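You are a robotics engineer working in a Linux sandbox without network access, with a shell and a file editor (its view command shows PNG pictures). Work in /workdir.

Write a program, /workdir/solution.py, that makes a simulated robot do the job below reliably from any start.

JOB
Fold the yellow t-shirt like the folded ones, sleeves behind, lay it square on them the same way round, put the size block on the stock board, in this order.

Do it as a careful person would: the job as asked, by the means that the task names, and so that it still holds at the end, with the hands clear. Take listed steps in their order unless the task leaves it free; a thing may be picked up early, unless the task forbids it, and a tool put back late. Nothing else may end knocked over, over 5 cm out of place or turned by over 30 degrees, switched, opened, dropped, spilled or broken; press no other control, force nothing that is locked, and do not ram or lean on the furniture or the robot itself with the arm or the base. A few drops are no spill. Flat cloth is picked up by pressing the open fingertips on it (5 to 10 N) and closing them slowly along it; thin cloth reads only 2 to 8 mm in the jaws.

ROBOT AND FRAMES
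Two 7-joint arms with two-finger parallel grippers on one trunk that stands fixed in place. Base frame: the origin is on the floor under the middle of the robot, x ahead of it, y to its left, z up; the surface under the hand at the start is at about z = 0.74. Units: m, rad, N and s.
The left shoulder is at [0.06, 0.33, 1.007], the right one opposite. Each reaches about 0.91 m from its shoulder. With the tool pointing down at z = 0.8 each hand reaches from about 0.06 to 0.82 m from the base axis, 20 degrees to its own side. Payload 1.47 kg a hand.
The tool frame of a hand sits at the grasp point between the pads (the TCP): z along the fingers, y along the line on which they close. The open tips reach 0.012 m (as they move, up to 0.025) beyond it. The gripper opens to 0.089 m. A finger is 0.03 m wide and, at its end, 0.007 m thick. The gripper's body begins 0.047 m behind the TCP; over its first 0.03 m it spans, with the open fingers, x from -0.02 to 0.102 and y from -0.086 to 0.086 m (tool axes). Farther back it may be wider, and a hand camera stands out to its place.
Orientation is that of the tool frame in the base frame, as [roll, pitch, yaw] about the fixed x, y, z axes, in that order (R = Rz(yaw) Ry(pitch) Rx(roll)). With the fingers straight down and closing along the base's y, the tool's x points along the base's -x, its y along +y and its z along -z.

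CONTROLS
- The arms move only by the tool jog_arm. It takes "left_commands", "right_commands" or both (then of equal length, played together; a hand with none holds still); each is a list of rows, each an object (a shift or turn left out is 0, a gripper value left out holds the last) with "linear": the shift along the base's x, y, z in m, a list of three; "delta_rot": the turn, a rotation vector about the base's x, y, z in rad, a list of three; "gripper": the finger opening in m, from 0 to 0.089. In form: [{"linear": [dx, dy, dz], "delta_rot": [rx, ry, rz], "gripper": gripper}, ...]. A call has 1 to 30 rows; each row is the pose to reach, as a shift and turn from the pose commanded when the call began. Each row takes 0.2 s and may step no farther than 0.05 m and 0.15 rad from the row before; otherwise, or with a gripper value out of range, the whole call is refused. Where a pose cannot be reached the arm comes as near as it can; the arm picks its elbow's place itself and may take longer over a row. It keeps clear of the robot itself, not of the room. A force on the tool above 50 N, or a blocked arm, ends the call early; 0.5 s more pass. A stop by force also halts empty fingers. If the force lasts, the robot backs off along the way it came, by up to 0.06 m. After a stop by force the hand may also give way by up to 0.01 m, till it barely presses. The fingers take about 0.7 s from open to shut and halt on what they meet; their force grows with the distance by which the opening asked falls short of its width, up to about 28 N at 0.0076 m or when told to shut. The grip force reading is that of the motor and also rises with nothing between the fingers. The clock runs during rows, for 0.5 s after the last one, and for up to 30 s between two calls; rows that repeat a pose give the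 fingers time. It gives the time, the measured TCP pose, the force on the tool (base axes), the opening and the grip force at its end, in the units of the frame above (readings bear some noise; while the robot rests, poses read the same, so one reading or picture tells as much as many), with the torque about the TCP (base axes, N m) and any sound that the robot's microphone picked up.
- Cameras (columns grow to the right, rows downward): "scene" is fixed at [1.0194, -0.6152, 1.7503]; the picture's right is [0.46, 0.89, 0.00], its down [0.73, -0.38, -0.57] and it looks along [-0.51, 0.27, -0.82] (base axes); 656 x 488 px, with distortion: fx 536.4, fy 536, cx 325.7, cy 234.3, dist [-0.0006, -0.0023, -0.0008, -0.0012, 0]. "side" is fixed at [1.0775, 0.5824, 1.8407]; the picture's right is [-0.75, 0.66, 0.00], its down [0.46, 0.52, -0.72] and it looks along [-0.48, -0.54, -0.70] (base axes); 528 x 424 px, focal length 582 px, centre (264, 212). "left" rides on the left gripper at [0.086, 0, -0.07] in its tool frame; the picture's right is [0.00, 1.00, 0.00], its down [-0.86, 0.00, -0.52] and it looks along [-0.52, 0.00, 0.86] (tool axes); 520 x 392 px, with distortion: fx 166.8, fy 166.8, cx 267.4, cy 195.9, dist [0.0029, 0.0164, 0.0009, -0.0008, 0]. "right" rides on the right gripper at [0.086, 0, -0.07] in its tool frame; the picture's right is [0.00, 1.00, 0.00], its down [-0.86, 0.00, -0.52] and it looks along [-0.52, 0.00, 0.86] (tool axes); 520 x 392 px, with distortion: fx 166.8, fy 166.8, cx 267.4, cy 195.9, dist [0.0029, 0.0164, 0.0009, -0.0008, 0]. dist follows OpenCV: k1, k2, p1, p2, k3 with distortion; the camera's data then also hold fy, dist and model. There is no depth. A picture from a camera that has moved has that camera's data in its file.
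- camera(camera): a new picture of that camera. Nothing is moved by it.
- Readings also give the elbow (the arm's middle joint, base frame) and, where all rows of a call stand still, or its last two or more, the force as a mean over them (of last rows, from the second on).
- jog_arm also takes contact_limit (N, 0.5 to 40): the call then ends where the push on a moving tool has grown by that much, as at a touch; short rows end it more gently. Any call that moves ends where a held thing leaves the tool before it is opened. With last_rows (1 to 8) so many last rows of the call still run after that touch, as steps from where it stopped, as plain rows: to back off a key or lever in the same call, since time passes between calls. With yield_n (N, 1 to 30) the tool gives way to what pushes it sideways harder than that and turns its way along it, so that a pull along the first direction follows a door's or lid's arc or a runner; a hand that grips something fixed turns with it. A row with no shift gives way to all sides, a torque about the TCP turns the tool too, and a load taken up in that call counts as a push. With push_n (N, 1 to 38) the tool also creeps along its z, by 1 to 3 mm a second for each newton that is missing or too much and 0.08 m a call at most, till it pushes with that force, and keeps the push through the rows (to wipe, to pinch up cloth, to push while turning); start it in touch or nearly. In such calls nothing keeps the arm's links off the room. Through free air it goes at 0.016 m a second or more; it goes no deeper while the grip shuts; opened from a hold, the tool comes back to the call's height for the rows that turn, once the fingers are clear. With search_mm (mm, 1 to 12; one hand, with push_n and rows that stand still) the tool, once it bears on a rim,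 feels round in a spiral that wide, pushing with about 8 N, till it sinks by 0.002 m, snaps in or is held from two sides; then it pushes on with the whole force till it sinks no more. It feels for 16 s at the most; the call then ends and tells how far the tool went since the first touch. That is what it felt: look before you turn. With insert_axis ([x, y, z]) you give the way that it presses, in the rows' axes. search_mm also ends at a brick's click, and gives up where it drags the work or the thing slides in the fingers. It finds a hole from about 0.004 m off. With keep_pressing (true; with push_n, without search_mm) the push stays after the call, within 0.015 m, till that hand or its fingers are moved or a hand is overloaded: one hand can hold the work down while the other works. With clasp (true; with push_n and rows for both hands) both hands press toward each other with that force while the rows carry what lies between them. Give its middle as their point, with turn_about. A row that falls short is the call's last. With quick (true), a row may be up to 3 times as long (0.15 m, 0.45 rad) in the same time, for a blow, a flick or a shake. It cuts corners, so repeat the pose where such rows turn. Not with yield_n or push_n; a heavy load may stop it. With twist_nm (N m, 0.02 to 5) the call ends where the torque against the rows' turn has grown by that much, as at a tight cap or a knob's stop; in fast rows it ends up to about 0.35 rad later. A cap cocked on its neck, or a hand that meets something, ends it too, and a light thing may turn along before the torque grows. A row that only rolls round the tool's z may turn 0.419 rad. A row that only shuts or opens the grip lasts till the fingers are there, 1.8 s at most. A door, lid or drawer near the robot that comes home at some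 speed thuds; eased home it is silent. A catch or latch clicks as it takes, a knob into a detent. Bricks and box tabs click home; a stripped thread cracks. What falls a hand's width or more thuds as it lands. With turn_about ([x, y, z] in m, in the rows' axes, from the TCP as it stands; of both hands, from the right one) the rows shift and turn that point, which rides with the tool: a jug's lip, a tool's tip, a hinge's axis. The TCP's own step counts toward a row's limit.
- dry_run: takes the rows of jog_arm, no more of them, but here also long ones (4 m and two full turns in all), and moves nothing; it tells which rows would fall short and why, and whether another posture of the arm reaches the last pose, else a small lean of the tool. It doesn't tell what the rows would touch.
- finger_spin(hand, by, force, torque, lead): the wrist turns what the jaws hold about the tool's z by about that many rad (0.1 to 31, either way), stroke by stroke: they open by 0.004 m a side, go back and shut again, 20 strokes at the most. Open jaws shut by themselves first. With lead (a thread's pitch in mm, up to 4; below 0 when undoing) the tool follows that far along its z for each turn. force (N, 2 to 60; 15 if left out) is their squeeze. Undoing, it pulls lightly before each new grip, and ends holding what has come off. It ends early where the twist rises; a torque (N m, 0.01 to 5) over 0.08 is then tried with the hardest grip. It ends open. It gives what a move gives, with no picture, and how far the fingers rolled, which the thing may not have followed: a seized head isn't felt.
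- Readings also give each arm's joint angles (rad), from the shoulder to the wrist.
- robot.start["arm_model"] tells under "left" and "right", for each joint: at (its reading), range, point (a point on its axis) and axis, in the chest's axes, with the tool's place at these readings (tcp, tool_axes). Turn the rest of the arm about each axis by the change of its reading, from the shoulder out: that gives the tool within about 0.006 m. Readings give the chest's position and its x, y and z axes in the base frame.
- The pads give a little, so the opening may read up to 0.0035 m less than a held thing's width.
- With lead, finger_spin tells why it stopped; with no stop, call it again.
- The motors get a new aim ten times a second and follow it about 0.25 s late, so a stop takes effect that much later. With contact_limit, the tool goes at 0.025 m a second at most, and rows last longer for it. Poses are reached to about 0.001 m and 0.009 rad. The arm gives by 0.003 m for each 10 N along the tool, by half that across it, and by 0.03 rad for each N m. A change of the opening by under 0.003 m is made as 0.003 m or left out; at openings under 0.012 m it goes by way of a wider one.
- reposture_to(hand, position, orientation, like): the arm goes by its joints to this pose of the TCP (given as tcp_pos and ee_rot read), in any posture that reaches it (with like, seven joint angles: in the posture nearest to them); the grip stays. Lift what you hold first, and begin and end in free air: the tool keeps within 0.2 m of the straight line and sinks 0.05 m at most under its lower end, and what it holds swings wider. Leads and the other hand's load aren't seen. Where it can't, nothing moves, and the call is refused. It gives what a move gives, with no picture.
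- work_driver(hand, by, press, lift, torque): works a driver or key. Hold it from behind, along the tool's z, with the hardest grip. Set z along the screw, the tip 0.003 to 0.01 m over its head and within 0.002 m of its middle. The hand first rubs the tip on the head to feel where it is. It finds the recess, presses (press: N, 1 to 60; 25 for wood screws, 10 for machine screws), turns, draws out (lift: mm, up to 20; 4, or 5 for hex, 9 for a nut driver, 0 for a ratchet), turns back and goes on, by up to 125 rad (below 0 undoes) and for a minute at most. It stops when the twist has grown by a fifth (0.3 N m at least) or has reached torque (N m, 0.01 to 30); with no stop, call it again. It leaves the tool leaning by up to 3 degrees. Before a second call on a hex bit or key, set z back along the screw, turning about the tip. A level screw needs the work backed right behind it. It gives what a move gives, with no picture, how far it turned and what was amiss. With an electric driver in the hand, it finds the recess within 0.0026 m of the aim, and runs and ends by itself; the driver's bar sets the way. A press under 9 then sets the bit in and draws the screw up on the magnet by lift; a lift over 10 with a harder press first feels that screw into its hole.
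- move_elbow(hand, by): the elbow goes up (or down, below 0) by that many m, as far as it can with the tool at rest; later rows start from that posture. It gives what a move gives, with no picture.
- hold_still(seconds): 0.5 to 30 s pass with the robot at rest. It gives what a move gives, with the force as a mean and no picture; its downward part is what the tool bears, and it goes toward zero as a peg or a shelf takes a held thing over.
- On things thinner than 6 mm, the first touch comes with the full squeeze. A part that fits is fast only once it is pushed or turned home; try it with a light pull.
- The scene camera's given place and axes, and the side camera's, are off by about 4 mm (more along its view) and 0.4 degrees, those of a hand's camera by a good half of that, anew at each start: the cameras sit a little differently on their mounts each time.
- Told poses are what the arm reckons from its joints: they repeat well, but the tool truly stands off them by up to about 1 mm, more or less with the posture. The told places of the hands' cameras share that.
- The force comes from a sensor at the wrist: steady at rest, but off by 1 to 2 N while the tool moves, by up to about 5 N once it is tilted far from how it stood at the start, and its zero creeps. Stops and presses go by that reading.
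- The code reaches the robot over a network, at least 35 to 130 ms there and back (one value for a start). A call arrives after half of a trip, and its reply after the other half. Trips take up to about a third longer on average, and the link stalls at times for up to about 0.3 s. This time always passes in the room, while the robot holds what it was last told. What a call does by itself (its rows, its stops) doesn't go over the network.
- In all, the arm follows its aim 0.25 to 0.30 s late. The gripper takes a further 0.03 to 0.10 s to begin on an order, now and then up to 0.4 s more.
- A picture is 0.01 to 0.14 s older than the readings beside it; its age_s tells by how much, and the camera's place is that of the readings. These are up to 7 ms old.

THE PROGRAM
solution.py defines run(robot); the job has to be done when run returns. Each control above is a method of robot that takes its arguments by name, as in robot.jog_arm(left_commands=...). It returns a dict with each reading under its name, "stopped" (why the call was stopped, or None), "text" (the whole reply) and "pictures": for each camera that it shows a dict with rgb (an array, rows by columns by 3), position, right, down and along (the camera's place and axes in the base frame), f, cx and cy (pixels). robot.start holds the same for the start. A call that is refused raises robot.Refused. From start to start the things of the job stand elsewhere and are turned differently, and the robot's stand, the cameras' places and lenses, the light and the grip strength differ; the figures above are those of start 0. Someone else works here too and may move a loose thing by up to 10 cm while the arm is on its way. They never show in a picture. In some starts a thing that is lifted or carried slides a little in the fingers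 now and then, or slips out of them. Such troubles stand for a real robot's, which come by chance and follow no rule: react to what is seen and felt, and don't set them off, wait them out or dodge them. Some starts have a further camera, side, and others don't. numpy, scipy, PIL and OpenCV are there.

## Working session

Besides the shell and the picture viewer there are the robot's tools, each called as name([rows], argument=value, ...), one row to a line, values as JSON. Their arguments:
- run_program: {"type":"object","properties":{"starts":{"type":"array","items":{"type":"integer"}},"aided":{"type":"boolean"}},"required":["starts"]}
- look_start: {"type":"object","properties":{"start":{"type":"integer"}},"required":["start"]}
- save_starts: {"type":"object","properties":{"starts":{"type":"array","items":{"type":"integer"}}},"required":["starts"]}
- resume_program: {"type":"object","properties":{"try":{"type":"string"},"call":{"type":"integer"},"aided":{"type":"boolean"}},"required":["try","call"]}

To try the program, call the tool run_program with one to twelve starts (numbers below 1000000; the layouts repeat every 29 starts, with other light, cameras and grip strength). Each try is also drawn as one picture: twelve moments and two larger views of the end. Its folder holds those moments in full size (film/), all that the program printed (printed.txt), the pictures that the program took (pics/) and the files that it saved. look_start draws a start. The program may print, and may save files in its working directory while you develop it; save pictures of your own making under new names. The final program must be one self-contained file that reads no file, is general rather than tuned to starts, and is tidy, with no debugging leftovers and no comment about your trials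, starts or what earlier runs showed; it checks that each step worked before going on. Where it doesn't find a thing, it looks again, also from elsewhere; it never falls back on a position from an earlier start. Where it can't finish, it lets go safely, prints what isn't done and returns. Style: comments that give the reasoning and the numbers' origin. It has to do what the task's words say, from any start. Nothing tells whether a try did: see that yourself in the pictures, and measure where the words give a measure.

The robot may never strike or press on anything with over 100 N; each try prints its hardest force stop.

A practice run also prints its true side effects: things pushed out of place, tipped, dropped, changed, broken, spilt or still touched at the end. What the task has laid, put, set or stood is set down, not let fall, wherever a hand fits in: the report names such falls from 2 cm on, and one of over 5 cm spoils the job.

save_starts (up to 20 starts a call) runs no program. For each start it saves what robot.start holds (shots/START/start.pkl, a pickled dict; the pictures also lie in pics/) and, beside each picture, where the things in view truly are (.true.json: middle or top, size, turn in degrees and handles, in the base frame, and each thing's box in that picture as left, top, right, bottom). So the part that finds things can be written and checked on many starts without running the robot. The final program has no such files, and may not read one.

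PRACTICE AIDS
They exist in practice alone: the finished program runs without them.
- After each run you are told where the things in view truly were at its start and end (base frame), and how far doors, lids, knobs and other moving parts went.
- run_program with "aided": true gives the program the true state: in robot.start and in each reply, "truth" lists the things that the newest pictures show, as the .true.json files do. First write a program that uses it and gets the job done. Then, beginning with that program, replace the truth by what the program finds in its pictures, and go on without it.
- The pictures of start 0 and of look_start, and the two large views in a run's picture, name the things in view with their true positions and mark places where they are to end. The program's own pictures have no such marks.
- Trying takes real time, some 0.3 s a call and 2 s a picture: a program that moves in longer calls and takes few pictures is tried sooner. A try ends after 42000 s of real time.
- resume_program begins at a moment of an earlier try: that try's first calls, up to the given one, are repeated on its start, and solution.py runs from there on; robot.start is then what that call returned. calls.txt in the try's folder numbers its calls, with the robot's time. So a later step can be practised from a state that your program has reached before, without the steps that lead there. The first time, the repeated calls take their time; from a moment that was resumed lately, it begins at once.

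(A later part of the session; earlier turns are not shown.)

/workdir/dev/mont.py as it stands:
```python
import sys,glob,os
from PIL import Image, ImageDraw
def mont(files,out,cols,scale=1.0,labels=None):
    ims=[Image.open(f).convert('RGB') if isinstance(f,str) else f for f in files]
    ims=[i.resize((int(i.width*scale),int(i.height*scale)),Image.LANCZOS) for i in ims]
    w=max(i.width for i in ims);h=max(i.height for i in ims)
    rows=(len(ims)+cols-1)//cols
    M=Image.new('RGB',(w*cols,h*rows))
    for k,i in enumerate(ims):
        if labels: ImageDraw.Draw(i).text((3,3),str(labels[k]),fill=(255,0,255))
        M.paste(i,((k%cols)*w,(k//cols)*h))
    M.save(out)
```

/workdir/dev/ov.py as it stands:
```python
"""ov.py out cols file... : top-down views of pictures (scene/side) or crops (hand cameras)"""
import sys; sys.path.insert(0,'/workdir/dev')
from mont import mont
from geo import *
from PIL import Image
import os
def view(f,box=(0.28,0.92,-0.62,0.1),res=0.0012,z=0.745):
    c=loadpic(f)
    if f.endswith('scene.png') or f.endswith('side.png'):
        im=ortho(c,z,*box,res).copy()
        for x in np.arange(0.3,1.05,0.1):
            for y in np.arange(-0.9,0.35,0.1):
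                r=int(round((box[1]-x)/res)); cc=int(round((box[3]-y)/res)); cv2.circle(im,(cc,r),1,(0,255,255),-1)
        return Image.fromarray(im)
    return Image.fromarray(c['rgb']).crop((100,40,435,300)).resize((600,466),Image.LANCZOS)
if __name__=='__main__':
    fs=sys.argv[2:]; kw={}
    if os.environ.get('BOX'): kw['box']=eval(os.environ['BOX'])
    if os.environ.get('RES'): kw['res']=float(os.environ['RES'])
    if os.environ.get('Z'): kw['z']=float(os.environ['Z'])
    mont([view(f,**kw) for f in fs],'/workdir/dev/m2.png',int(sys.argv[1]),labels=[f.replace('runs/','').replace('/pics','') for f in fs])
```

run_program(starts=[13,16,19,11,4,3,7,18], aided=true)

```text
start 13: the program ran to its end; ended at 65 s after 49 calls; force stops 0; side effects: none; picture: runs/005_start13/film.png
truly, at the start (base frame, m): yellow t-shirt middle [0.619, -0.255, 0.742], its own corners (two of the hem, then the upper outer ends) [[0.845, -0.081, 0.742], [0.857, -0.413, 0.742], [0.513, -0.512, 0.743], [0.495, -0.007, 0.742]], the middle of its top edge [0.417, -0.262, 0.742], 100% lying open; size block middle [0.512, 0.136, 0.751], turned -95.0 degrees; stock board top [0.58, -0.665, 0.745], turned -90.0 degrees; folded yellow t-shirt middle [0.616, -0.663, 0.776], turned -89.0 degrees; stock board middle [0.58, -0.665, 0.742], turned -90.0 degrees; folded yellow t-shirt middle [0.623, -0.668, 0.755], turned -91.0 degrees; plywood shirt bin middle [0.753, 0.104, 0.765], turned -95.0 degrees
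truly, at the end (base frame, m): yellow t-shirt middle [0.679, -0.581, 0.785], its own corners (two of the hem, then the upper outer ends) [[0.61, -0.461, 0.742], [0.772, -0.437, 0.757], [0.654, -0.571, 0.767], [0.647, -0.633, 0.791]], the middle of its top edge [0.579, -0.705, 0.789], 35% lying open; size block middle [0.512, 0.136, 0.751], turned -95.0 degrees; stock board top [0.58, -0.665, 0.745], turned -90.0 degrees
1] w0.0041
   truth {'centre': [0.727, -0.579, 0.842], 'top_z': 1.037, 'own_corners': [[0.613, -0.468, 0.742], [0.771, -0.437, 0.758], [0.653, -0.565, 0.769], [0.705, -0.639, 0.89]], 'lies_open': 0.24, 'neck': [0.71, -0.682, 0.992]}
   truth {'centre': [0.728, -0.579, 0.842], 'top_z': 1.038, 'own_corners': [[0.613, -0.468, 0.742], [0.771, -0.438, 0.758], [0.653, -0.564, 0.769], [0.704, -0.641, 0.89]], 'lies_open': 0.24, 'neck': [0.71, -0.679, 0.992]}
   truth {'centre': [0.712, -0.585, 0.79], 'top_z': 0.892, 'own_corners': [[0.612, -0.465, 0.742], [0.771, -0.438, 0.757], [0.652, -0.564, 0.773], [0.664, -0.635, 0.792]], 'lies_open': 0.31, 'neck': [0.629, -0.714, 0.84]}
   truth {'centre': [0.712, -0.585, 0.79], 'top_z': 0.892, 'own_corners': [[0.612, -0.465, 0.742], [0.771, -0.438, 0.757], [0.652, -0.563, 0.773], [0.664, -0.635, 0.792]], 'lies_open': 0.31, 'neck': [0.629, -0.714, 0.84]}
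laid t=57.2 real 1864  | l [0.3001, 0.3001, 0.9998] F[0.0, 0.0, 0.1] w0.0888 | r [0.5006, -0.6648, 0.8179] F[0.2, 0.3, 0.7] w0.0041
   truth {'centre': [0.677, -0.581, 0.787], 'top_z': 0.838, 'own_corners': [[0.61, -0.461, 0.742], [0.772, -0.437, 0.757], [0.655, -0.571, 0.767], [0.646, -0.633, 0.79]], 'lies_open': 0.35, 'neck': [0.569, -0.712, 0.797]}
   truth {'centre': [0.677, -0.581, 0.787], 'top_z': 0.838, 'own_corners': [[0.61, -0.461, 0.742], [0.772, -0.437, 0.757], [0.655, -0.571, 0.767], [0.646, -0.633, 0.79]], 'lies_open': 0.35, 'neck': [0.569, -0.711, 0.797]}
free t=59.8 real 1941  | l [0.3002, 0.3, 0.9998] F[-0.1, -0.1, -0.1] w0.0888 | r [0.4214, -0.6653, 0.9181] F[-0.2, 0.3, 0.2] w0.0344
   truth {'centre': [0.679, -0.581, 0.785], 'top_z': 0.838, 'own_corners': [[0.61, -0.461, 0.742], [0.772, -0.437, 0.757], [0.654, -0.571, 0.767], [0.647, -0.633, 0.791]], 'lies_open': 0.35, 'neck': [0.579, -0.705, 0.789]}
   truth {'centre': [0.679, -0.581, 0.785], 'top_z': 0.838, 'own_corners': [[0.61, -0.461, 0.742], [0.772, -0.437, 0.757], [0.654, -0.571, 0.767], [0.647, -0.633, 0.791]], 'lies_open': 0.35, 'neck': [0.579, -0.705, 0.789]}
   truth {'centre': [0.679, -0.581, 0.785], 'top_z': 0.838, 'own_corners': [[0.61, -0.461, 0.742], [0.772, -0.437, 0.757], [0.654, -0.571, 0.767], [0.647, -0.633, 0.791]], 'lies_open': 0.35, 'neck': [0.579, -0.705, 0.789]}
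   truth {'centre': [0.679, -0.581, 0.785], 'top_z': 0.838, 'own_corners': [[0.61, -0.461, 0.742], [0.772, -0.437, 0.757], [0.654, -0.571, 0.767], [0.647, -0.633, 0.791]], 'lies_open': 0.35, 'neck': [0.579, -0.705, 0.789]}

start 16: the program ran to its end; ended at 60 s after 49 calls; force stops 0; side effects: none; picture: runs/005_start16/film.png
truly, at the start (base frame, m): yellow t-shirt middle [0.619, -0.255, 0.742], its own corners (two of the hem, then the upper outer ends) [[0.85, -0.087, 0.742], [0.852, -0.42, 0.742], [0.507, -0.508, 0.743], [0.502, -0.004, 0.742]], the middle of its top edge [0.417, -0.257, 0.742], 100% lying open; size block middle [0.522, 0.151, 0.751], turned -89.0 degrees; stock board top [0.578, -0.71, 0.745], turned -75.0 degrees; folded yellow t-shirt middle [0.612, -0.699, 0.776], turned -74.0 degrees; plywood shirt bin middle [0.786, 0.137, 0.765], turned -98.0 degrees; folded yellow t-shirt middle [0.621, -0.697, 0.755], turned -76.0 degrees; stock board middle [0.578, -0.71, 0.742], turned -75.0 degrees
truly, at the end (base frame, m): yellow t-shirt middle [0.575, -0.7, 0.806], its own corners (two of the hem, then the upper outer ends) [[0.71, -0.648, 0.806], [0.708, -0.713, 0.807], [0.558, -0.669, 0.808], [0.529, -0.702, 0.805]], the middle of its top edge [0.668, -0.668, 0.818], 24% lying open; size block middle [0.522, 0.151, 0.751], turned -89.0 degrees
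-0.4, -0.5] w0.0108
   truth {'centre': [0.744, -0.652, 0.98], 'top_z': 1.056, 'own_corners': [[0.785, -0.645, 0.842], [0.773, -0.658, 0.846], [0.75, -0.613, 1.004], [0.734, -0.643, 1.028]], 'lies_open': 0.13, 'neck': [0.78, -0.634, 0.898]}
   truth {'centre': [0.744, -0.653, 0.98], 'top_z': 1.057, 'own_corners': [[0.783, -0.651, 0.842], [0.772, -0.664, 0.845], [0.75, -0.613, 1.004], [0.734, -0.643, 1.028]], 'lies_open': 0.13, 'neck': [0.78, -0.635, 0.898]}
   truth {'centre': [0.639, -0.682, 0.851], 'top_z': 0.912, 'own_corners': [[0.751, -0.636, 0.773], [0.733, -0.683, 0.789], [0.63, -0.648, 0.866], [0.609, -0.679, 0.884]], 'lies_open': 0.19, 'neck': [0.726, -0.651, 0.814]}
   truth {'centre': [0.64, -0.682, 0.851], 'top_z': 0.912, 'own_corners': [[0.75, -0.637, 0.772], [0.733, -0.683, 0.789], [0.631, -0.648, 0.866], [0.609, -0.679, 0.884]], 'lies_open': 0.19, 'neck': [0.726, -0.651, 0.814]}
laid t=53.7 real 1770  | l [0.2998, 0.3, 1.0] F[-0.5, -0.3, 0.0] w0.0887 | r [0.5103, -0.7227, 0.8225] F[0.2, -0.1, 0.3] w0.0108
   truth {'centre': [0.574, -0.701, 0.806], 'top_z': 0.841, 'own_corners': [[0.709, -0.649, 0.806], [0.707, -0.713, 0.807], [0.556, -0.671, 0.808], [0.526, -0.702, 0.803]], 'lies_open': 0.23, 'neck': [0.667, -0.669, 0.819]}
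   truth {'centre': [0.574, -0.701, 0.806], 'top_z': 0.841, 'own_corners': [[0.709, -0.649, 0.806], [0.707, -0.713, 0.808], [0.556, -0.671, 0.808], [0.526, -0.702, 0.803]], 'lies_open': 0.23, 'neck': [0.667, -0.669, 0.819]}
free t=55.5 real 1830  | l [0.2998, 0.3, 0.9999] F[-0.6, 0.1, 0.0] w0.0887 | r [0.4756, -0.7325, 0.8385] F[-0.1, 0.0, 0.2] w0.0348
   truth {'centre': [0.575, -0.701, 0.806], 'top_z': 0.84, 'own_corners': [[0.71, -0.648, 0.806], [0.708, -0.713, 0.807], [0.558, -0.669, 0.808], [0.529, -0.702, 0.805]], 'lies_open': 0.24, 'neck': [0.668, -0.668, 0.818]}
   truth {'centre': [0.575, -0.7, 0.806], 'top_z': 0.841, 'own_corners': [[0.71, -0.648, 0.806], [0.708, -0.713, 0.807], [0.558, -0.669, 0.808], [0.529, -0.702, 0.805]], 'lies_open': 0.24, 'neck': [0.668, -0.668, 0.818]}
   truth {'centre': [0.575, -0.7, 0.806], 'top_z': 0.841, 'own_corners': [[0.71, -0.648, 0.806], [0.708, -0.713, 0.807], [0.558, -0.669, 0.808], [0.529, -0.702, 0.805]], 'lies_open': 0.24, 'neck': [0.668, -0.668, 0.818]}
   truth {'centre': [0.575, -0.7, 0.806], 'top_z': 0.841, 'own_corners': [[0.71, -0.648, 0.806], [0.708, -0.713, 0.807], [0.558, -0.669, 0.808], [0.529, -0.702, 0.805]], 'lies_open': 0.24, 'neck': [0.668, -0.668, 0.818]}

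start 19: the program ran to its end; ended at 65 s after 50 calls; force stops 0; side effects: none; picture: runs/005_start19/film.png
truly, at the start (base frame, m): yellow t-shirt middle [0.619, -0.255, 0.742], its own corners (two of the hem, then the upper outer ends) [[0.859, -0.1, 0.742], [0.843, -0.432, 0.742], [0.492, -0.501, 0.743], [0.517, 0.003, 0.742]], the middle of its top edge [0.417, -0.245, 0.742], 100% lying open; size block middle [0.49, 0.164, 0.751], turned -60.0 degrees; stock board top [0.58, -0.665, 0.745], turned -90.0 degrees; folded yellow t-shirt middle [0.616, -0.663, 0.776], turned -89.0 degrees; stock board middle [0.58, -0.665, 0.742], turned -90.0 degrees; folded yellow t-shirt middle [0.623, -0.668, 0.755], turned -91.0 degrees
truly, at the end (base frame, m): yellow t-shirt middle [0.677, -0.588, 0.791], its own corners (two of the hem, then the upper outer ends) [[0.636, -0.43, 0.743], [0.773, -0.495, 0.771], [0.719, -0.585, 0.81], [0.642, -0.588, 0.801]], the middle of its top edge [0.507, -0.662, 0.795], 29% lying open; size block middle [0.49, 0.164, 0.751], turned -60.0 degrees; stock board top [0.58, -0.665, 0.745], turned -90.0 degrees
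4, -0.1] w0.0027
   truth {'centre': [0.725, -0.582, 0.84], 'top_z': 1.04, 'own_corners': [[0.639, -0.431, 0.749], [0.783, -0.497, 0.765], [0.739, -0.579, 0.826], [0.676, -0.563, 0.816]], 'lies_open': 0.26, 'neck': [0.739, -0.66, 1.033]}
   truth {'centre': [0.724, -0.582, 0.84], 'top_z': 1.04, 'own_corners': [[0.639, -0.431, 0.749], [0.783, -0.496, 0.765], [0.739, -0.579, 0.826], [0.676, -0.563, 0.816]], 'lies_open': 0.26, 'neck': [0.738, -0.66, 1.033]}
   truth {'centre': [0.712, -0.597, 0.793], 'top_z': 0.895, 'own_corners': [[0.637, -0.431, 0.746], [0.782, -0.497, 0.766], [0.739, -0.601, 0.784], [0.676, -0.581, 0.815]], 'lies_open': 0.29, 'neck': [0.608, -0.664, 0.888]}
   truth {'centre': [0.712, -0.597, 0.793], 'top_z': 0.895, 'own_corners': [[0.637, -0.431, 0.746], [0.782, -0.497, 0.766], [0.739, -0.601, 0.784], [0.676, -0.581, 0.815]], 'lies_open': 0.29, 'neck': [0.608, -0.664, 0.888]}
laid t=59.1 real 1536  | l [0.3004, 0.3024, 0.996] F[0.1, 0.2, 0.0] w0.0200 | r [0.5006, -0.6646, 0.818] F[-4.1, 0.5, 0.7] w0.0027
   truth {'centre': [0.675, -0.588, 0.792], 'top_z': 0.84, 'own_corners': [[0.636, -0.431, 0.745], [0.767, -0.492, 0.776], [0.715, -0.584, 0.812], [0.64, -0.589, 0.8]], 'lies_open': 0.28, 'neck': [0.512, -0.665, 0.806]}
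   truth {'centre': [0.675, -0.588, 0.792], 'top_z': 0.84, 'own_corners': [[0.636, -0.431, 0.745], [0.767, -0.492, 0.776], [0.715, -0.584, 0.812], [0.64, -0.589, 0.8]], 'lies_open': 0.28, 'neck': [0.512, -0.665, 0.806]}
free t=61.4 real 1586  | l [0.3005, 0.3023, 0.9961] F[-0.1, 0.3, 0.3] w0.0200 | r [0.4203, -0.6659, 0.9183] F[-4.9, 0.3, 0.6] w0.0348
   truth {'centre': [0.677, -0.588, 0.791], 'top_z': 0.841, 'own_corners': [[0.636, -0.43, 0.743], [0.773, -0.495, 0.771], [0.719, -0.585, 0.81], [0.642, -0.588, 0.801]], 'lies_open': 0.29, 'neck': [0.507, -0.662, 0.795]}
   truth {'centre': [0.677, -0.588, 0.791], 'top_z': 0.841, 'own_corners': [[0.636, -0.43, 0.743], [0.773, -0.495, 0.771], [0.719, -0.585, 0.81], [0.642, -0.588, 0.801]], 'lies_open': 0.29, 'neck': [0.507, -0.662, 0.795]}
   truth {'centre': [0.677, -0.588, 0.791], 'top_z': 0.841, 'own_corners': [[0.636, -0.43, 0.743], [0.773, -0.495, 0.771], [0.719, -0.585, 0.81], [0.642, -0.588, 0.801]], 'lies_open': 0.29, 'neck': [0.507, -0.662, 0.795]}
   truth {'centre': [0.677, -0.588, 0.791], 'top_z': 0.841, 'own_corners': [[0.636, -0.43, 0.743], [0.773, -0.495, 0.771], [0.719, -0.585, 0.81], [0.642, -0.588, 0.801]], 'lies_open': 0.29, 'neck': [0.507, -0.662, 0.795]}

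start 11: the program ran to its end; ended at 65 s after 49 calls; force stops 0; side effects: none; picture: runs/005_start11/film.png
truly, at the start (base frame, m): yellow t-shirt middle [0.619, -0.254, 0.742], its own corners (two of the hem, then the upper outer ends) [[0.87, -0.117, 0.742], [0.829, -0.448, 0.742], [0.475, -0.491, 0.743], [0.536, 0.01, 0.742]], the middle of its top edge [0.418, -0.23, 0.742], 100% lying open; size block middle [0.513, 0.14, 0.751], turned -96.0 degrees; stock board top [0.578, -0.681, 0.745], turned -91.0 degrees; folded yellow t-shirt middle [0.613, -0.68, 0.776], turned -90.0 degrees; stock board middle [0.578, -0.681, 0.742], turned -91.0 degrees; folded yellow t-shirt middle [0.621, -0.685, 0.755], turned -92.0 degrees
truly, at the end (base frame, m): yellow t-shirt middle [0.648, -0.666, 0.808], its own corners (two of the hem, then the upper outer ends) [[0.655, -0.579, 0.781], [0.642, -0.594, 0.794], [0.716, -0.682, 0.787], [0.668, -0.664, 0.812]], the middle of its top edge [0.763, -0.686, 0.794], 27% lying open; size block middle [0.513, 0.14, 0.751], turned -96.0 degrees
0.0024
   truth {'centre': [0.743, -0.663, 0.881], 'top_z': 1.032, 'own_corners': [[0.658, -0.588, 0.788], [0.654, -0.58, 0.815], [0.732, -0.672, 0.811], [0.737, -0.662, 0.871]], 'lies_open': 0.17, 'neck': [0.803, -0.693, 0.775]}
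   truth {'centre': [0.742, -0.662, 0.881], 'top_z': 1.032, 'own_corners': [[0.658, -0.588, 0.788], [0.652, -0.58, 0.816], [0.73, -0.671, 0.811], [0.736, -0.661, 0.871]], 'lies_open': 0.16, 'neck': [0.799, -0.686, 0.773]}
   truth {'centre': [0.696, -0.666, 0.808], 'top_z': 0.887, 'own_corners': [[0.659, -0.585, 0.787], [0.645, -0.594, 0.796], [0.728, -0.683, 0.779], [0.7, -0.666, 0.806]], 'lies_open': 0.22, 'neck': [0.796, -0.68, 0.742]}
   truth {'centre': [0.696, -0.666, 0.808], 'top_z': 0.888, 'own_corners': [[0.659, -0.585, 0.787], [0.645, -0.594, 0.796], [0.728, -0.683, 0.779], [0.7, -0.666, 0.806]], 'lies_open': 0.22, 'neck': [0.796, -0.68, 0.742]}
laid t=58.5 real 1749  | l [0.3, 0.2994, 0.9996] F[-0.2, -0.2, 0.3] w0.0888 | r [0.4932, -0.6787, 0.8165] F[0.9, 0.4, 0.2] w0.0024
   truth {'centre': [0.645, -0.666, 0.808], 'top_z': 0.854, 'own_corners': [[0.655, -0.579, 0.781], [0.639, -0.594, 0.797], [0.715, -0.68, 0.788], [0.665, -0.663, 0.813]], 'lies_open': 0.27, 'neck': [0.761, -0.686, 0.803]}
   truth {'centre': [0.645, -0.666, 0.808], 'top_z': 0.854, 'own_corners': [[0.655, -0.579, 0.781], [0.639, -0.594, 0.797], [0.715, -0.68, 0.788], [0.665, -0.663, 0.813]], 'lies_open': 0.27, 'neck': [0.761, -0.685, 0.803]}
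free t=60.8 real 1800  | l [0.2999, 0.2994, 0.9997] F[-0.3, 0.0, 0.2] w0.0888 | r [0.4135, -0.6784, 0.9176] F[0.5, 0.0, 0.3] w0.0351
   truth {'centre': [0.648, -0.666, 0.808], 'top_z': 0.852, 'own_corners': [[0.655, -0.579, 0.781], [0.642, -0.594, 0.794], [0.716, -0.682, 0.787], [0.668, -0.664, 0.812]], 'lies_open': 0.27, 'neck': [0.763, -0.686, 0.794]}
   truth {'centre': [0.648, -0.666, 0.808], 'top_z': 0.852, 'own_corners': [[0.655, -0.579, 0.781], [0.642, -0.594, 0.794], [0.716, -0.682, 0.787], [0.668, -0.664, 0.812]], 'lies_open': 0.27, 'neck': [0.763, -0.686, 0.794]}
   truth {'centre': [0.648, -0.666, 0.808], 'top_z': 0.852, 'own_corners': [[0.655, -0.579, 0.781], [0.642, -0.594, 0.794], [0.716, -0.682, 0.787], [0.668, -0.664, 0.812]], 'lies_open': 0.27, 'neck': [0.763, -0.686, 0.794]}
   truth {'centre': [0.648, -0.666, 0.808], 'top_z': 0.852, 'own_corners': [[0.655, -0.579, 0.781], [0.642, -0.594, 0.794], [0.716, -0.682, 0.787], [0.668, -0.664, 0.812]], 'lies_open': 0.27, 'neck': [0.763, -0.686, 0.794]}

start 4: the program ran to its end; ended at 70 s after 50 calls; force stops 0; side effects: none; picture: runs/005_start4/film.png
truly, at the start (base frame, m): yellow t-shirt middle [0.619, -0.256, 0.742], its own corners (two of the hem, then the upper outer ends) [[0.829, -0.062, 0.742], [0.869, -0.393, 0.742], [0.536, -0.52, 0.743], [0.475, -0.019, 0.742]], the middle of its top edge [0.418, -0.28, 0.742], 100% lying open; size block middle [0.49, 0.128, 0.751], turned -97.0 degrees; stock board top [0.578, -0.7, 0.745], turned -96.0 degrees
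truly, at the end (base frame, m): yellow t-shirt middle [0.658, -0.67, 0.791], its own corners (two of the hem, then the upper outer ends) [[0.685, -0.513, 0.748], [0.858, -0.638, 0.742], [0.604, -0.675, 0.824], [0.6, -0.751, 0.818]], the middle of its top edge [0.51, -0.702, 0.794], 37% lying open; size block middle [0.49, 0.128, 0.751], turned -97.0 degrees; stock board top [0.578, -0.7, 0.745], turned -96.0 degrees
, 0.5, -0.4] w0.0032
   truth {'centre': [0.744, -0.668, 0.882], 'top_z': 1.052, 'own_corners': [[0.683, -0.513, 0.748], [0.865, -0.624, 0.742], [0.756, -0.676, 0.969], [0.779, -0.752, 0.954]], 'lies_open': 0.23, 'neck': [0.743, -0.719, 1.028]}
   truth {'centre': [0.743, -0.668, 0.882], 'top_z': 1.052, 'own_corners': [[0.683, -0.513, 0.748], [0.865, -0.624, 0.742], [0.756, -0.677, 0.968], [0.777, -0.753, 0.954]], 'lies_open': 0.23, 'neck': [0.743, -0.719, 1.028]}
   truth {'centre': [0.697, -0.673, 0.805], 'top_z': 0.901, 'own_corners': [[0.683, -0.513, 0.748], [0.865, -0.624, 0.742], [0.683, -0.681, 0.857], [0.67, -0.756, 0.846]], 'lies_open': 0.32, 'neck': [0.613, -0.707, 0.884]}
   truth {'centre': [0.697, -0.673, 0.805], 'top_z': 0.901, 'own_corners': [[0.683, -0.513, 0.748], [0.865, -0.624, 0.742], [0.683, -0.681, 0.857], [0.67, -0.756, 0.846]], 'lies_open': 0.32, 'neck': [0.613, -0.707, 0.884]}
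laid t=62.2 real 1514  | l [0.3004, 0.3018, 0.9962] F[0.3, 0.5, 0.0] w0.0200 | r [0.5101, -0.6912, 0.8219] F[0.2, -0.2, 0.3] w0.0032
   truth {'centre': [0.657, -0.669, 0.791], 'top_z': 0.841, 'own_corners': [[0.685, -0.513, 0.748], [0.858, -0.638, 0.743], [0.602, -0.674, 0.826], [0.597, -0.75, 0.82]], 'lies_open': 0.36, 'neck': [0.527, -0.699, 0.803]}
   truth {'centre': [0.657, -0.669, 0.791], 'top_z': 0.841, 'own_corners': [[0.685, -0.513, 0.748], [0.858, -0.638, 0.743], [0.602, -0.674, 0.826], [0.597, -0.75, 0.82]], 'lies_open': 0.36, 'neck': [0.527, -0.699, 0.803]}
free t=64.8 real 1573  | l [0.3004, 0.3019, 0.9963] F[0.6, 0.2, -0.3] w0.0200 | r [0.4293, -0.684, 0.9211] F[0.2, 0.3, 0.4] w0.0348
   truth {'centre': [0.658, -0.67, 0.791], 'top_z': 0.84, 'own_corners': [[0.685, -0.513, 0.748], [0.858, -0.638, 0.742], [0.604, -0.675, 0.824], [0.6, -0.751, 0.818]], 'lies_open': 0.37, 'neck': [0.51, -0.702, 0.794]}
   truth {'centre': [0.658, -0.67, 0.791], 'top_z': 0.84, 'own_corners': [[0.685, -0.513, 0.748], [0.858, -0.638, 0.742], [0.604, -0.675, 0.824], [0.6, -0.751, 0.818]], 'lies_open': 0.37, 'neck': [0.51, -0.702, 0.794]}
   truth {'centre': [0.658, -0.67, 0.791], 'top_z': 0.84, 'own_corners': [[0.685, -0.513, 0.748], [0.858, -0.638, 0.742], [0.604, -0.675, 0.824], [0.6, -0.751, 0.818]], 'lies_open': 0.37, 'neck': [0.51, -0.702, 0.794]}
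   truth {'centre': [0.658, -0.67, 0.791], 'top_z': 0.84, 'own_corners': [[0.685, -0.513, 0.748], [0.858, -0.638, 0.742], [0.604, -0.675, 0.824], [0.6, -0.751, 0.818]], 'lies_open': 0.37, 'neck': [0.51, -0.702, 0.794]}

start 3: the program ran to its end; ended at 65 s after 49 calls; force stops 1, the hardest at 66 N; side effects: none; picture: runs/005_start3/film.png
truly, at the start (base frame, m): yellow t-shirt middle [0.632, -0.255, 0.742], its own corners (two of the hem, then the upper outer ends) [[0.397, -0.418, 0.742], [0.403, -0.085, 0.742], [0.751, -0.005, 0.743], [0.743, -0.509, 0.742]], the middle of its top edge [0.834, -0.258, 0.742], 100% lying open; size block middle [0.517, 0.131, 0.751], turned -114.0 degrees; stock board top [0.58, -0.665, 0.745], turned -90.0 degrees; folded yellow t-shirt middle [0.616, -0.663, 0.776], turned -89.0 degrees; stock board middle [0.58, -0.665, 0.742], turned -90.0 degrees; folded yellow t-shirt middle [0.623, -0.668, 0.755], turned -91.0 degrees; plywood shirt bin middle [0.752, 0.141, 0.765], turned -97.0 degrees
truly, at the end (base frame, m): yellow t-shirt middle [0.572, -0.225, 0.749], its own corners (two of the hem, then the upper outer ends) [[0.543, -0.231, 0.77], [0.594, -0.231, 0.767], [0.617, -0.021, 0.749], [0.614, -0.2, 0.749]], the middle of its top edge [0.71, -0.257, 0.742], 48% lying open; size block middle [0.517, 0.131, 0.751], turned -114.0 degrees; stock board top [0.58, -0.665, 0.745], turned -90.0 degrees
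47] F[-0.1, 0.5, -0.7] w0.0000
   truth {'centre': [0.572, -0.225, 0.749], 'top_z': 0.785, 'own_corners': [[0.543, -0.231, 0.77], [0.594, -0.231, 0.767], [0.617, -0.021, 0.749], [0.614, -0.2, 0.749]], 'lies_open': 0.48, 'neck': [0.71, -0.257, 0.742]}
   truth {'centre': [0.572, -0.225, 0.749], 'top_z': 0.785, 'own_corners': [[0.543, -0.231, 0.77], [0.594, -0.231, 0.767], [0.617, -0.021, 0.749], [0.614, -0.2, 0.749]], 'lies_open': 0.48, 'neck': [0.71, -0.257, 0.742]}
   truth {'centre': [0.572, -0.225, 0.749], 'top_z': 0.785, 'own_corners': [[0.543, -0.231, 0.77], [0.594, -0.231, 0.767], [0.617, -0.021, 0.749], [0.614, -0.2, 0.749]], 'lies_open': 0.48, 'neck': [0.71, -0.257, 0.742]}
   truth {'centre': [0.572, -0.225, 0.749], 'top_z': 0.785, 'own_corners': [[0.543, -0.231, 0.77], [0.594, -0.231, 0.767], [0.617, -0.021, 0.749], [0.614, -0.2, 0.749]], 'lies_open': 0.48, 'neck': [0.71, -0.257, 0.742]}
laid t=57.8 real 1255  | l [0.3005, 0.2995, 1.0002] F[-0.3, 0.1, 0.1] w0.0889 | r [0.5015, -0.6639, 0.8192] F[-0.5, 0.1, -0.4] w0.0000
   truth {'centre': [0.572, -0.225, 0.749], 'top_z': 0.785, 'own_corners': [[0.543, -0.231, 0.77], [0.594, -0.231, 0.767], [0.617, -0.021, 0.749], [0.614, -0.2, 0.749]], 'lies_open': 0.48, 'neck': [0.71, -0.257, 0.742]}
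   truth {'centre': [0.572, -0.225, 0.749], 'top_z': 0.785, 'own_corners': [[0.543, -0.231, 0.77], [0.594, -0.231, 0.767], [0.617, -0.021, 0.749], [0.614, -0.2, 0.749]], 'lies_open': 0.48, 'neck': [0.71, -0.257, 0.742]}
free t=60.1 real 1264  | l [0.3006, 0.2995, 1.0003] F[-0.2, 0.1, 0.1] w0.0889 | r [0.4219, -0.6649, 0.9179] F[0.2, 0.4, -0.3] w0.0348
   truth {'centre': [0.572, -0.225, 0.749], 'top_z': 0.785, 'own_corners': [[0.543, -0.231, 0.77], [0.594, -0.231, 0.767], [0.617, -0.021, 0.749], [0.614, -0.2, 0.749]], 'lies_open': 0.48, 'neck': [0.71, -0.257, 0.742]}
   truth {'centre': [0.572, -0.225, 0.749], 'top_z': 0.785, 'own_corners': [[0.543, -0.231, 0.77], [0.594, -0.231, 0.767], [0.617, -0.021, 0.749], [0.614, -0.2, 0.749]], 'lies_open': 0.48, 'neck': [0.71, -0.257, 0.742]}
   truth {'centre': [0.572, -0.225, 0.749], 'top_z': 0.785, 'own_corners': [[0.543, -0.231, 0.77], [0.594, -0.231, 0.767], [0.617, -0.021, 0.749], [0.614, -0.2, 0.749]], 'lies_open': 0.48, 'neck': [0.71, -0.257, 0.742]}
   truth {'centre': [0.572, -0.225, 0.749], 'top_z': 0.785, 'own_corners': [[0.543, -0.231, 0.77], [0.594, -0.231, 0.767], [0.617, -0.021, 0.749], [0.614, -0.2, 0.749]], 'lies_open': 0.48, 'neck': [0.71, -0.257, 0.742]}

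start 7: the program ran to its end; ended at 69 s after 49 calls; force stops 0; side effects: none; picture: runs/005_start7/film.png
truly, at the start (base frame, m): yellow t-shirt middle [0.632, -0.255, 0.742], its own corners (two of the hem, then the upper outer ends) [[0.39, -0.407, 0.742], [0.411, -0.074, 0.742], [0.763, -0.011, 0.743], [0.73, -0.515, 0.742]], the middle of its top edge [0.834, -0.268, 0.742], 100% lying open; size block middle [0.482, 0.118, 0.751], turned -103.0 degrees; stock board top [0.58, -0.665, 0.745], turned -90.0 degrees; folded yellow t-shirt middle [0.616, -0.663, 0.776], turned -89.0 degrees; stock board middle [0.58, -0.665, 0.742], turned -90.0 degrees; folded yellow t-shirt middle [0.623, -0.668, 0.755], turned -91.0 degrees; plywood shirt bin middle [0.755, 0.131, 0.765], turned -91.0 degrees
truly, at the end (base frame, m): yellow t-shirt middle [0.678, -0.577, 0.784], its own corners (two of the hem, then the upper outer ends) [[0.651, -0.645, 0.806], [0.654, -0.65, 0.804], [0.695, -0.524, 0.781], [0.659, -0.521, 0.76]], the middle of its top edge [0.72, -0.453, 0.742], 33% lying open; size block middle [0.482, 0.118, 0.751], turned -103.0 degrees; stock board top [0.58, -0.665, 0.745], turned -90.0 degrees
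442] F[-0.2, 0.0, -0.3] w0.0042
   truth {'centre': [0.721, -0.567, 0.823], 'top_z': 1.037, 'own_corners': [[0.75, -0.632, 0.904], [0.754, -0.641, 0.897], [0.711, -0.519, 0.782], [0.67, -0.513, 0.774]], 'lies_open': 0.2, 'neck': [0.72, -0.453, 0.742]}
   truth {'centre': [0.721, -0.567, 0.823], 'top_z': 1.037, 'own_corners': [[0.75, -0.632, 0.904], [0.753, -0.641, 0.897], [0.711, -0.518, 0.782], [0.67, -0.513, 0.774]], 'lies_open': 0.2, 'neck': [0.72, -0.453, 0.742]}
   truth {'centre': [0.698, -0.575, 0.788], 'top_z': 0.893, 'own_corners': [[0.699, -0.651, 0.812], [0.697, -0.654, 0.805], [0.697, -0.522, 0.78], [0.66, -0.521, 0.761]], 'lies_open': 0.27, 'neck': [0.72, -0.453, 0.742]}
   truth {'centre': [0.698, -0.575, 0.788], 'top_z': 0.893, 'own_corners': [[0.699, -0.651, 0.812], [0.697, -0.654, 0.805], [0.697, -0.522, 0.78], [0.66, -0.521, 0.761]], 'lies_open': 0.27, 'neck': [0.72, -0.453, 0.742]}
laid t=61.0 real 1678  | l [0.2999, 0.3001, 1.0] F[-0.4, -0.3, 0.4] w0.0889 | r [0.5107, -0.6639, 0.8186] F[0.5, 0.0, 0.2] w0.0046
   truth {'centre': [0.678, -0.577, 0.784], 'top_z': 0.85, 'own_corners': [[0.649, -0.645, 0.805], [0.652, -0.65, 0.804], [0.695, -0.525, 0.782], [0.659, -0.521, 0.76]], 'lies_open': 0.32, 'neck': [0.72, -0.453, 0.742]}
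   truth {'centre': [0.678, -0.577, 0.784], 'top_z': 0.85, 'own_corners': [[0.649, -0.645, 0.805], [0.652, -0.65, 0.804], [0.695, -0.525, 0.782], [0.659, -0.521, 0.76]], 'lies_open': 0.32, 'neck': [0.72, -0.453, 0.742]}
free t=63.5 real 1755  | l [0.2999, 0.3, 1.0002] F[-0.4, 0.2, 0.4] w0.0889 | r [0.4303, -0.6666, 0.9186] F[0.2, -0.1, 0.2] w0.0353
   truth {'centre': [0.678, -0.577, 0.784], 'top_z': 0.851, 'own_corners': [[0.651, -0.645, 0.806], [0.654, -0.65, 0.804], [0.695, -0.524, 0.781], [0.659, -0.521, 0.76]], 'lies_open': 0.33, 'neck': [0.72, -0.453, 0.742]}
   truth {'centre': [0.678, -0.577, 0.784], 'top_z': 0.851, 'own_corners': [[0.651, -0.645, 0.806], [0.654, -0.65, 0.804], [0.695, -0.524, 0.781], [0.659, -0.521, 0.76]], 'lies_open': 0.33, 'neck': [0.72, -0.453, 0.742]}
   truth {'centre': [0.678, -0.577, 0.784], 'top_z': 0.851, 'own_corners': [[0.651, -0.645, 0.806], [0.654, -0.65, 0.804], [0.695, -0.524, 0.781], [0.659, -0.521, 0.76]], 'lies_open': 0.33, 'neck': [0.72, -0.453, 0.742]}
   truth {'centre': [0.678, -0.577, 0.784], 'top_z': 0.851, 'own_corners': [[0.651, -0.645, 0.806], [0.654, -0.65, 0.804], [0.695, -0.524, 0.781], [0.659, -0.521, 0.76]], 'lies_open': 0.33, 'neck': [0.72, -0.453, 0.742]}

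start 18: the program ran to its end; ended at 73 s after 50 calls; force stops 0; side effects: none; picture: runs/005_start18/film.png
truly, at the start (base frame, m): yellow t-shirt middle [0.632, -0.255, 0.742], its own corners (two of the hem, then the upper outer ends) [[0.394, -0.412, 0.742], [0.407, -0.08, 0.742], [0.756, -0.008, 0.743], [0.737, -0.512, 0.742]], the middle of its top edge [0.834, -0.263, 0.742], 100% lying open; size block middle [0.479, 0.115, 0.751], turned -87.0 degrees; stock board top [0.58, -0.697, 0.745], turned -92.0 degrees
truly, at the end (base frame, m): yellow t-shirt middle [0.625, -0.691, 0.809], its own corners (two of the hem, then the upper outer ends) [[0.684, -0.63, 0.789], [0.664, -0.713, 0.788], [0.66, -0.654, 0.805], [0.696, -0.718, 0.794]], the middle of its top edge [0.718, -0.662, 0.788], 22% lying open; size block middle [0.479, 0.115, 0.751], turned -87.0 degrees
 w0.0037
   truth {'centre': [0.75, -0.691, 0.909], 'top_z': 1.034, 'own_corners': [[0.713, -0.639, 0.806], [0.675, -0.711, 0.803], [0.742, -0.655, 0.869], [0.762, -0.723, 0.843]], 'lies_open': 0.12, 'neck': [0.77, -0.673, 0.809]}
   truth {'centre': [0.749, -0.689, 0.909], 'top_z': 1.034, 'own_corners': [[0.709, -0.637, 0.807], [0.679, -0.705, 0.802], [0.74, -0.653, 0.869], [0.762, -0.72, 0.842]], 'lies_open': 0.12, 'neck': [0.767, -0.669, 0.809]}
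   truth {'centre': [0.683, -0.695, 0.814], 'top_z': 0.89, 'own_corners': [[0.707, -0.637, 0.788], [0.671, -0.71, 0.788], [0.706, -0.664, 0.803], [0.746, -0.719, 0.775]], 'lies_open': 0.19, 'neck': [0.742, -0.674, 0.747]}
   truth {'centre': [0.684, -0.695, 0.814], 'top_z': 0.89, 'own_corners': [[0.707, -0.637, 0.788], [0.671, -0.71, 0.788], [0.706, -0.664, 0.803], [0.746, -0.719, 0.775]], 'lies_open': 0.19, 'neck': [0.742, -0.674, 0.747]}
laid t=65.6 real 1846  | l [0.3007, 0.3017, 0.9968] F[-2.3, 0.8, -1.1] w0.0195 | r [0.5004, -0.6948, 0.8164] F[0.2, 0.1, 0.3] w0.0037
   truth {'centre': [0.623, -0.691, 0.809], 'top_z': 0.843, 'own_corners': [[0.683, -0.629, 0.791], [0.663, -0.713, 0.788], [0.658, -0.654, 0.805], [0.695, -0.718, 0.796]], 'lies_open': 0.22, 'neck': [0.717, -0.661, 0.791]}
   truth {'centre': [0.623, -0.691, 0.809], 'top_z': 0.843, 'own_corners': [[0.683, -0.629, 0.791], [0.663, -0.713, 0.788], [0.658, -0.654, 0.805], [0.695, -0.718, 0.796]], 'lies_open': 0.22, 'neck': [0.717, -0.661, 0.79]}
free t=68.8 real 1895  | l [0.3006, 0.3017, 0.9968] F[-2.4, 0.9, -1.2] w0.0195 | r [0.421, -0.6932, 0.9166] F[-0.2, 0.0, 0.0] w0.0344
   truth {'centre': [0.625, -0.691, 0.809], 'top_z': 0.844, 'own_corners': [[0.684, -0.63, 0.789], [0.664, -0.713, 0.788], [0.66, -0.654, 0.805], [0.696, -0.718, 0.794]], 'lies_open': 0.22, 'neck': [0.718, -0.662, 0.788]}
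   truth {'centre': [0.625, -0.691, 0.809], 'top_z': 0.844, 'own_corners': [[0.684, -0.63, 0.789], [0.664, -0.713, 0.788], [0.66, -0.654, 0.805], [0.696, -0.718, 0.794]], 'lies_open': 0.22, 'neck': [0.718, -0.662, 0.788]}
   truth {'centre': [0.625, -0.691, 0.809], 'top_z': 0.844, 'own_corners': [[0.684, -0.63, 0.789], [0.664, -0.713, 0.788], [0.66, -0.654, 0.805], [0.696, -0.718, 0.794]], 'lies_open': 0.22, 'neck': [0.718, -0.662, 0.788]}
   truth {'centre': [0.625, -0.691, 0.809], 'top_z': 0.844, 'own_corners': [[0.684, -0.63, 0.789], [0.664, -0.713, 0.788], [0.66, -0.654, 0.805], [0.696, -0.718, 0.794]], 'lies_open': 0.22, 'neck': [0.718, -0.662, 0.788]}
```

```bash
cd /workdir; ls runs
```

```text
003_start13
004_start13
004_start18
004_start3
004_start7
005_start11
005_start13
005_start16
005_start18
005_start19
005_start3
005_start4
005_start7
```

```bash
cd /workdir; ls runs/005_start13/pics/ | grep png | tr '\n' ' '; for i in 13 16 19 11 4 3 7 18; do echo "== $i"; grep -E "pinched|^arc|STOP|box|far|dragged" runs/005_start$i/printed.txt | sed -E 's/real [0-9]+//; s/\| l \[[^|]*w([0-9.]+)/Lw\1/; s/\| r \[[^]]*\]//' | cut -c1-110 | tr '\n' ';'; echo; done; L=""; for i in 13 16 19 11 4 3 7 18; do L="$L $(ls runs/005_start$i/pics/*scene.png | sed -n 2p)"; done; BOX="(0.32,0.92,-0.47,-0.03)" RES=0.0011 python3 dev/ov.py 4 $L
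```

```text
000_left.png 000_right.png 000_scene.png 000_side.png 005_right.png 007_right.png 010_right.png 013_right.png 016_right.png 018_right.png 020_scene.png 023_right.png 026_scene.png 028_scene.png 031_scene.png 035_right.png 037_scene.png 038_side.png 040_scene.png 041_side.png 043_scene.png 044_side.png 046_scene.png 047_side.png 049_scene.png 051_right.png 053_scene.png 054_side.png == 13
pinched t=6.8   Lw0.0888  F[0.1, -1.1, 4.6] w0.0015;arc t=10.0   Lw0.0888  F[-0.1, 0.1, 0.2] w0.0015;pinched t=15.9   Lw0.0888  F[-0.5, 1.1, 4.2] w0.0000;arc t=19.5   Lw0.0888  F[-0.1, 0.4, -0.1] w0.0000;   box len mid 0.438 all 0.455 width 0.349..0.270 ang -6.7 [ 0.419 -0.182];pinched t=28.2   Lw0.0888  F[-1.5, 0.4, 5.7] w0.0000;dragged t=30.0   Lw0.0888  F[-0.1, 0.0, 0.2] w0.0000;far 0.43166837980106715 0.3081554110840956;arc t=34.9   Lw0.0888  F[-0.1, 0.1, 0.1] w0.0000;   box len mid 0.438 all 0.455 width 0.346..0.270 ang -6.2 [ 0.412 -0.183];pinched t=44.6   Lw0.0888  F[-2.4, 1.2, 9.5] w0.0043;
== 16
pinched t=6.2   Lw0.0887  F[0.2, -0.6, 3.8] w0.0015;arc t=9.1   Lw0.0887  F[0.0, 0.1, 0.6] w0.0015;pinched t=14.5   Lw0.0887  F[0.1, 0.9, 5.5] w0.0021;arc t=17.5   Lw0.0887  F[0.3, 0.1, 0.7] w0.0015;   box len mid 0.421 all 0.438 width 0.174..0.208 ang 2.9 [ 0.431 -0.274];pinched t=27.0   Lw0.0887  F[-1.4, 0.2, 5.6] w0.0011;dragged t=29.1   Lw0.0887  F[0.1, 0.3, 0.0] w0.0011;far 0.30531685424573085 0.2909723649212719;arc t=34.0   Lw0.0887  F[-0.6, 0.2, 0.1] w0.0011;   box len mid 0.195 all 0.220 width 0.191..0.211 ang 3.1 [ 0.542 -0.267];pinched t=43.2   Lw0.0887  F[-4.0, -0.1, 13.1] w0.0116;
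== 19
pinched t=7.2   Lw0.0888  F[0.5, -1.3, 5.0] w0.0019;arc t=10.2   Lw0.0888  F[2.8, 0.1, 0.1] w0.0016;pinched t=15.9   Lw0.0888  F[0.6, 1.2, 4.9] w0.0024;arc t=19.1   Lw0.0888  F[-0.2, -0.5, -0.3] w0.0024;   box len mid 0.429 all 0.430 width 0.121..0.110 ang 4.7 [ 0.416 -0.239];pinched t=28.5   Lw0.0000  F[-3.1, -0.6, 4.8] w0.0000;dragged t=30.2   Lw0.0000  F[0.1, 0.1, -0.2] w0.0000;far 0.42426515979512935 0.29874994535950633;arc t=35.0   Lw0.0000  F[0.1, 0.1, -0.3] w0.0000;   box len mid 0.434 all 0.436 width 0.111..0.109 ang 3.7 [ 0.405 -0.232];pinched t=46.5   Lw0.0200  F[-3.2, -1.0, 11.7] w0.0027;
== 11
pinched t=6.2   Lw0.0888  F[0.0, -0.7, 6.9] w0.0021;arc t=9.5   Lw0.0888  F[-0.2, 0.1, -0.3] w0.0021;pinched t=15.3   Lw0.0888  F[0.9, 1.0, 4.4] w0.0015;arc t=18.4   Lw0.0888  F[0.2, 0.5, 0.1] w0.0015;   box len mid 0.419 all 0.433 width 0.176..0.221 ang -0.7 [ 0.438 -0.275];pinched t=26.7   Lw0.0888  F[-1.3, 0.0, 5.4] w0.0015;dragged t=28.8   Lw0.0888  F[0.4, 0.1, -0.1] w0.0015;far 0.30797931951183727 0.2889177135081992;arc t=33.6   Lw0.0888  F[0.0, 0.1, 0.2] w0.0015;   box len mid 0.217 all 0.222 width 0.198..0.228 ang 1.2 [ 0.528 -0.271];pinched t=47.5   Lw0.0888  F[-2.5, 0.4, 9.0] w0.0039;
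== 4
pinched t=7.6   Lw0.0887  F[0.4, -1.0, 4.9] w0.0032;arc t=10.7   Lw0.0887  F[0.0, -0.3, 0.4] w0.0017;pinched t=16.7   Lw0.0887  F[0.5, 2.1, 5.4] w0.0020;arc t=19.8   Lw0.0887  F[0.1, 0.7, 0.5] w0.0020;   box len mid 0.422 all 0.432 width 0.180..0.237 ang 7.9 [ 0.432 -0.289];pinched t=30.4   Lw0.0000  F[-1.6, -0.3, 5.8] w0.0000;dragged t=32.1   Lw0.0000  F[-0.5, 0.2, 0.3] w0.0000;far 0.409543766652798 0.2921888173559104;arc t=37.8   Lw0.0000  F[0.0, 0.4, -0.4] w0.0000;   box len mid 0.423 all 0.436 width 0.178..0.236 ang 9.6 [ 0.416 -0.296];pinched t=49.7   Lw0.0200  F[-3.4, -0.6, 14.1] w0.0041;
== 3
pinched t=7.3   Lw0.0889  F[-0.5, -1.2, 5.8] w0.0016;arc t=10.4   Lw0.0889  F[-0.2, 0.0, 0.6] w0.0016;STOP stopped in row 6 (right hand): the force on the tool passed its limit at 66 N (the readings are from afte;above t=14.7  STOPPED Lw0.0889  F[-0.4, -1.2, 0.9] w0.0252;pinched t=16.6   Lw0.0889  F[1.1, 4.5, 11.8] w0.0000;arc t=19.7   Lw0.0889  F[-0.3, -0.5, 6.2] w0.0000;   box len mid 0.444 all 0.481 width 0.264..0.319 ang 5.2 [ 0.401 -0.23 ];pinched t=28.1   Lw0.0889  F[-1.3, 0.0, 4.0] w0.0016;dragged t=30.1   Lw0.0889  F[0.1, -0.1, -0.1] w0.0016;far 0.3211788332584098 0.3143494793193836;arc t=34.8   Lw0.0889  F[-0.2, -0.1, 0.2] w0.0016;   box len mid 0.316 all 0.321 width 0.106..0.321 ang 22.6 [ 0.407 -0.277];pinched t=44.1   Lw0.0889  F[-2.4, -1.2, 9.3] w0.0000;
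== 7
pinched t=6.8   Lw0.0889  F[-1.6, -0.8, 6.7] w0.0019;arc t=10.2   Lw0.0889  F[0.0, 0.0, 0.0] w0.0015;pinched t=16.4   Lw0.0889  F[-0.7, 1.4, 5.8] w0.0015;arc t=20.4   Lw0.0889  F[-0.1, 0.0, 0.2] w0.0015;   box len mid 0.429 all 0.463 width 0.204..0.161 ang -3.4 [ 0.404 -0.241];pinched t=29.7   Lw0.0889  F[-1.5, 0.1, 5.6] w0.0015;dragged t=32.1   Lw0.0889  F[0.3, 0.1, -0.2] w0.0015;far 0.30643887714834006 0.29900904860001554;arc t=36.9   Lw0.0889  F[-0.1, 0.1, 0.0] w0.0015;   box len mid 0.316 all 0.328 width 0.099..0.159 ang -2.8 [ 0.396 -0.241];pinched t=47.2   Lw0.0889  F[-2.5, -0.1, 9.9] w0.0049;
== 18
pinched t=12.7   Lw0.0887  F[-1.0, -1.4, 6.0] w0.0047;arc t=16.0   Lw0.0887  F[-0.2, 0.1, 0.1] w0.0019;pinched t=21.7   Lw0.0887  F[-1.0, 0.3, 6.6] w0.0015;arc t=25.0   Lw0.0887  F[0.1, 0.0, -0.1] w0.0015;   box len mid 0.422 all 0.456 width 0.206..0.172 ang -10.1 [ 0.404 -0.237];pinched t=34.9   Lw0.0056  F[-1.5, 0.7, 7.0] w0.0025;dragged t=36.8   Lw0.0047  F[0.0, -0.4, 0.0] w0.0025;far 0.30401861062934465 0.2922137065683038;arc t=41.8   Lw0.0047  F[-0.2, -0.2, 0.1] w0.0025;   box len mid 0.222 all 0.230 width 0.195..0.196 ang -14.2 [ 0.497 -0.245];pinched t=52.4   Lw0.0195  F[-2.8, 0.0, 10.1] w0.0071;
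```

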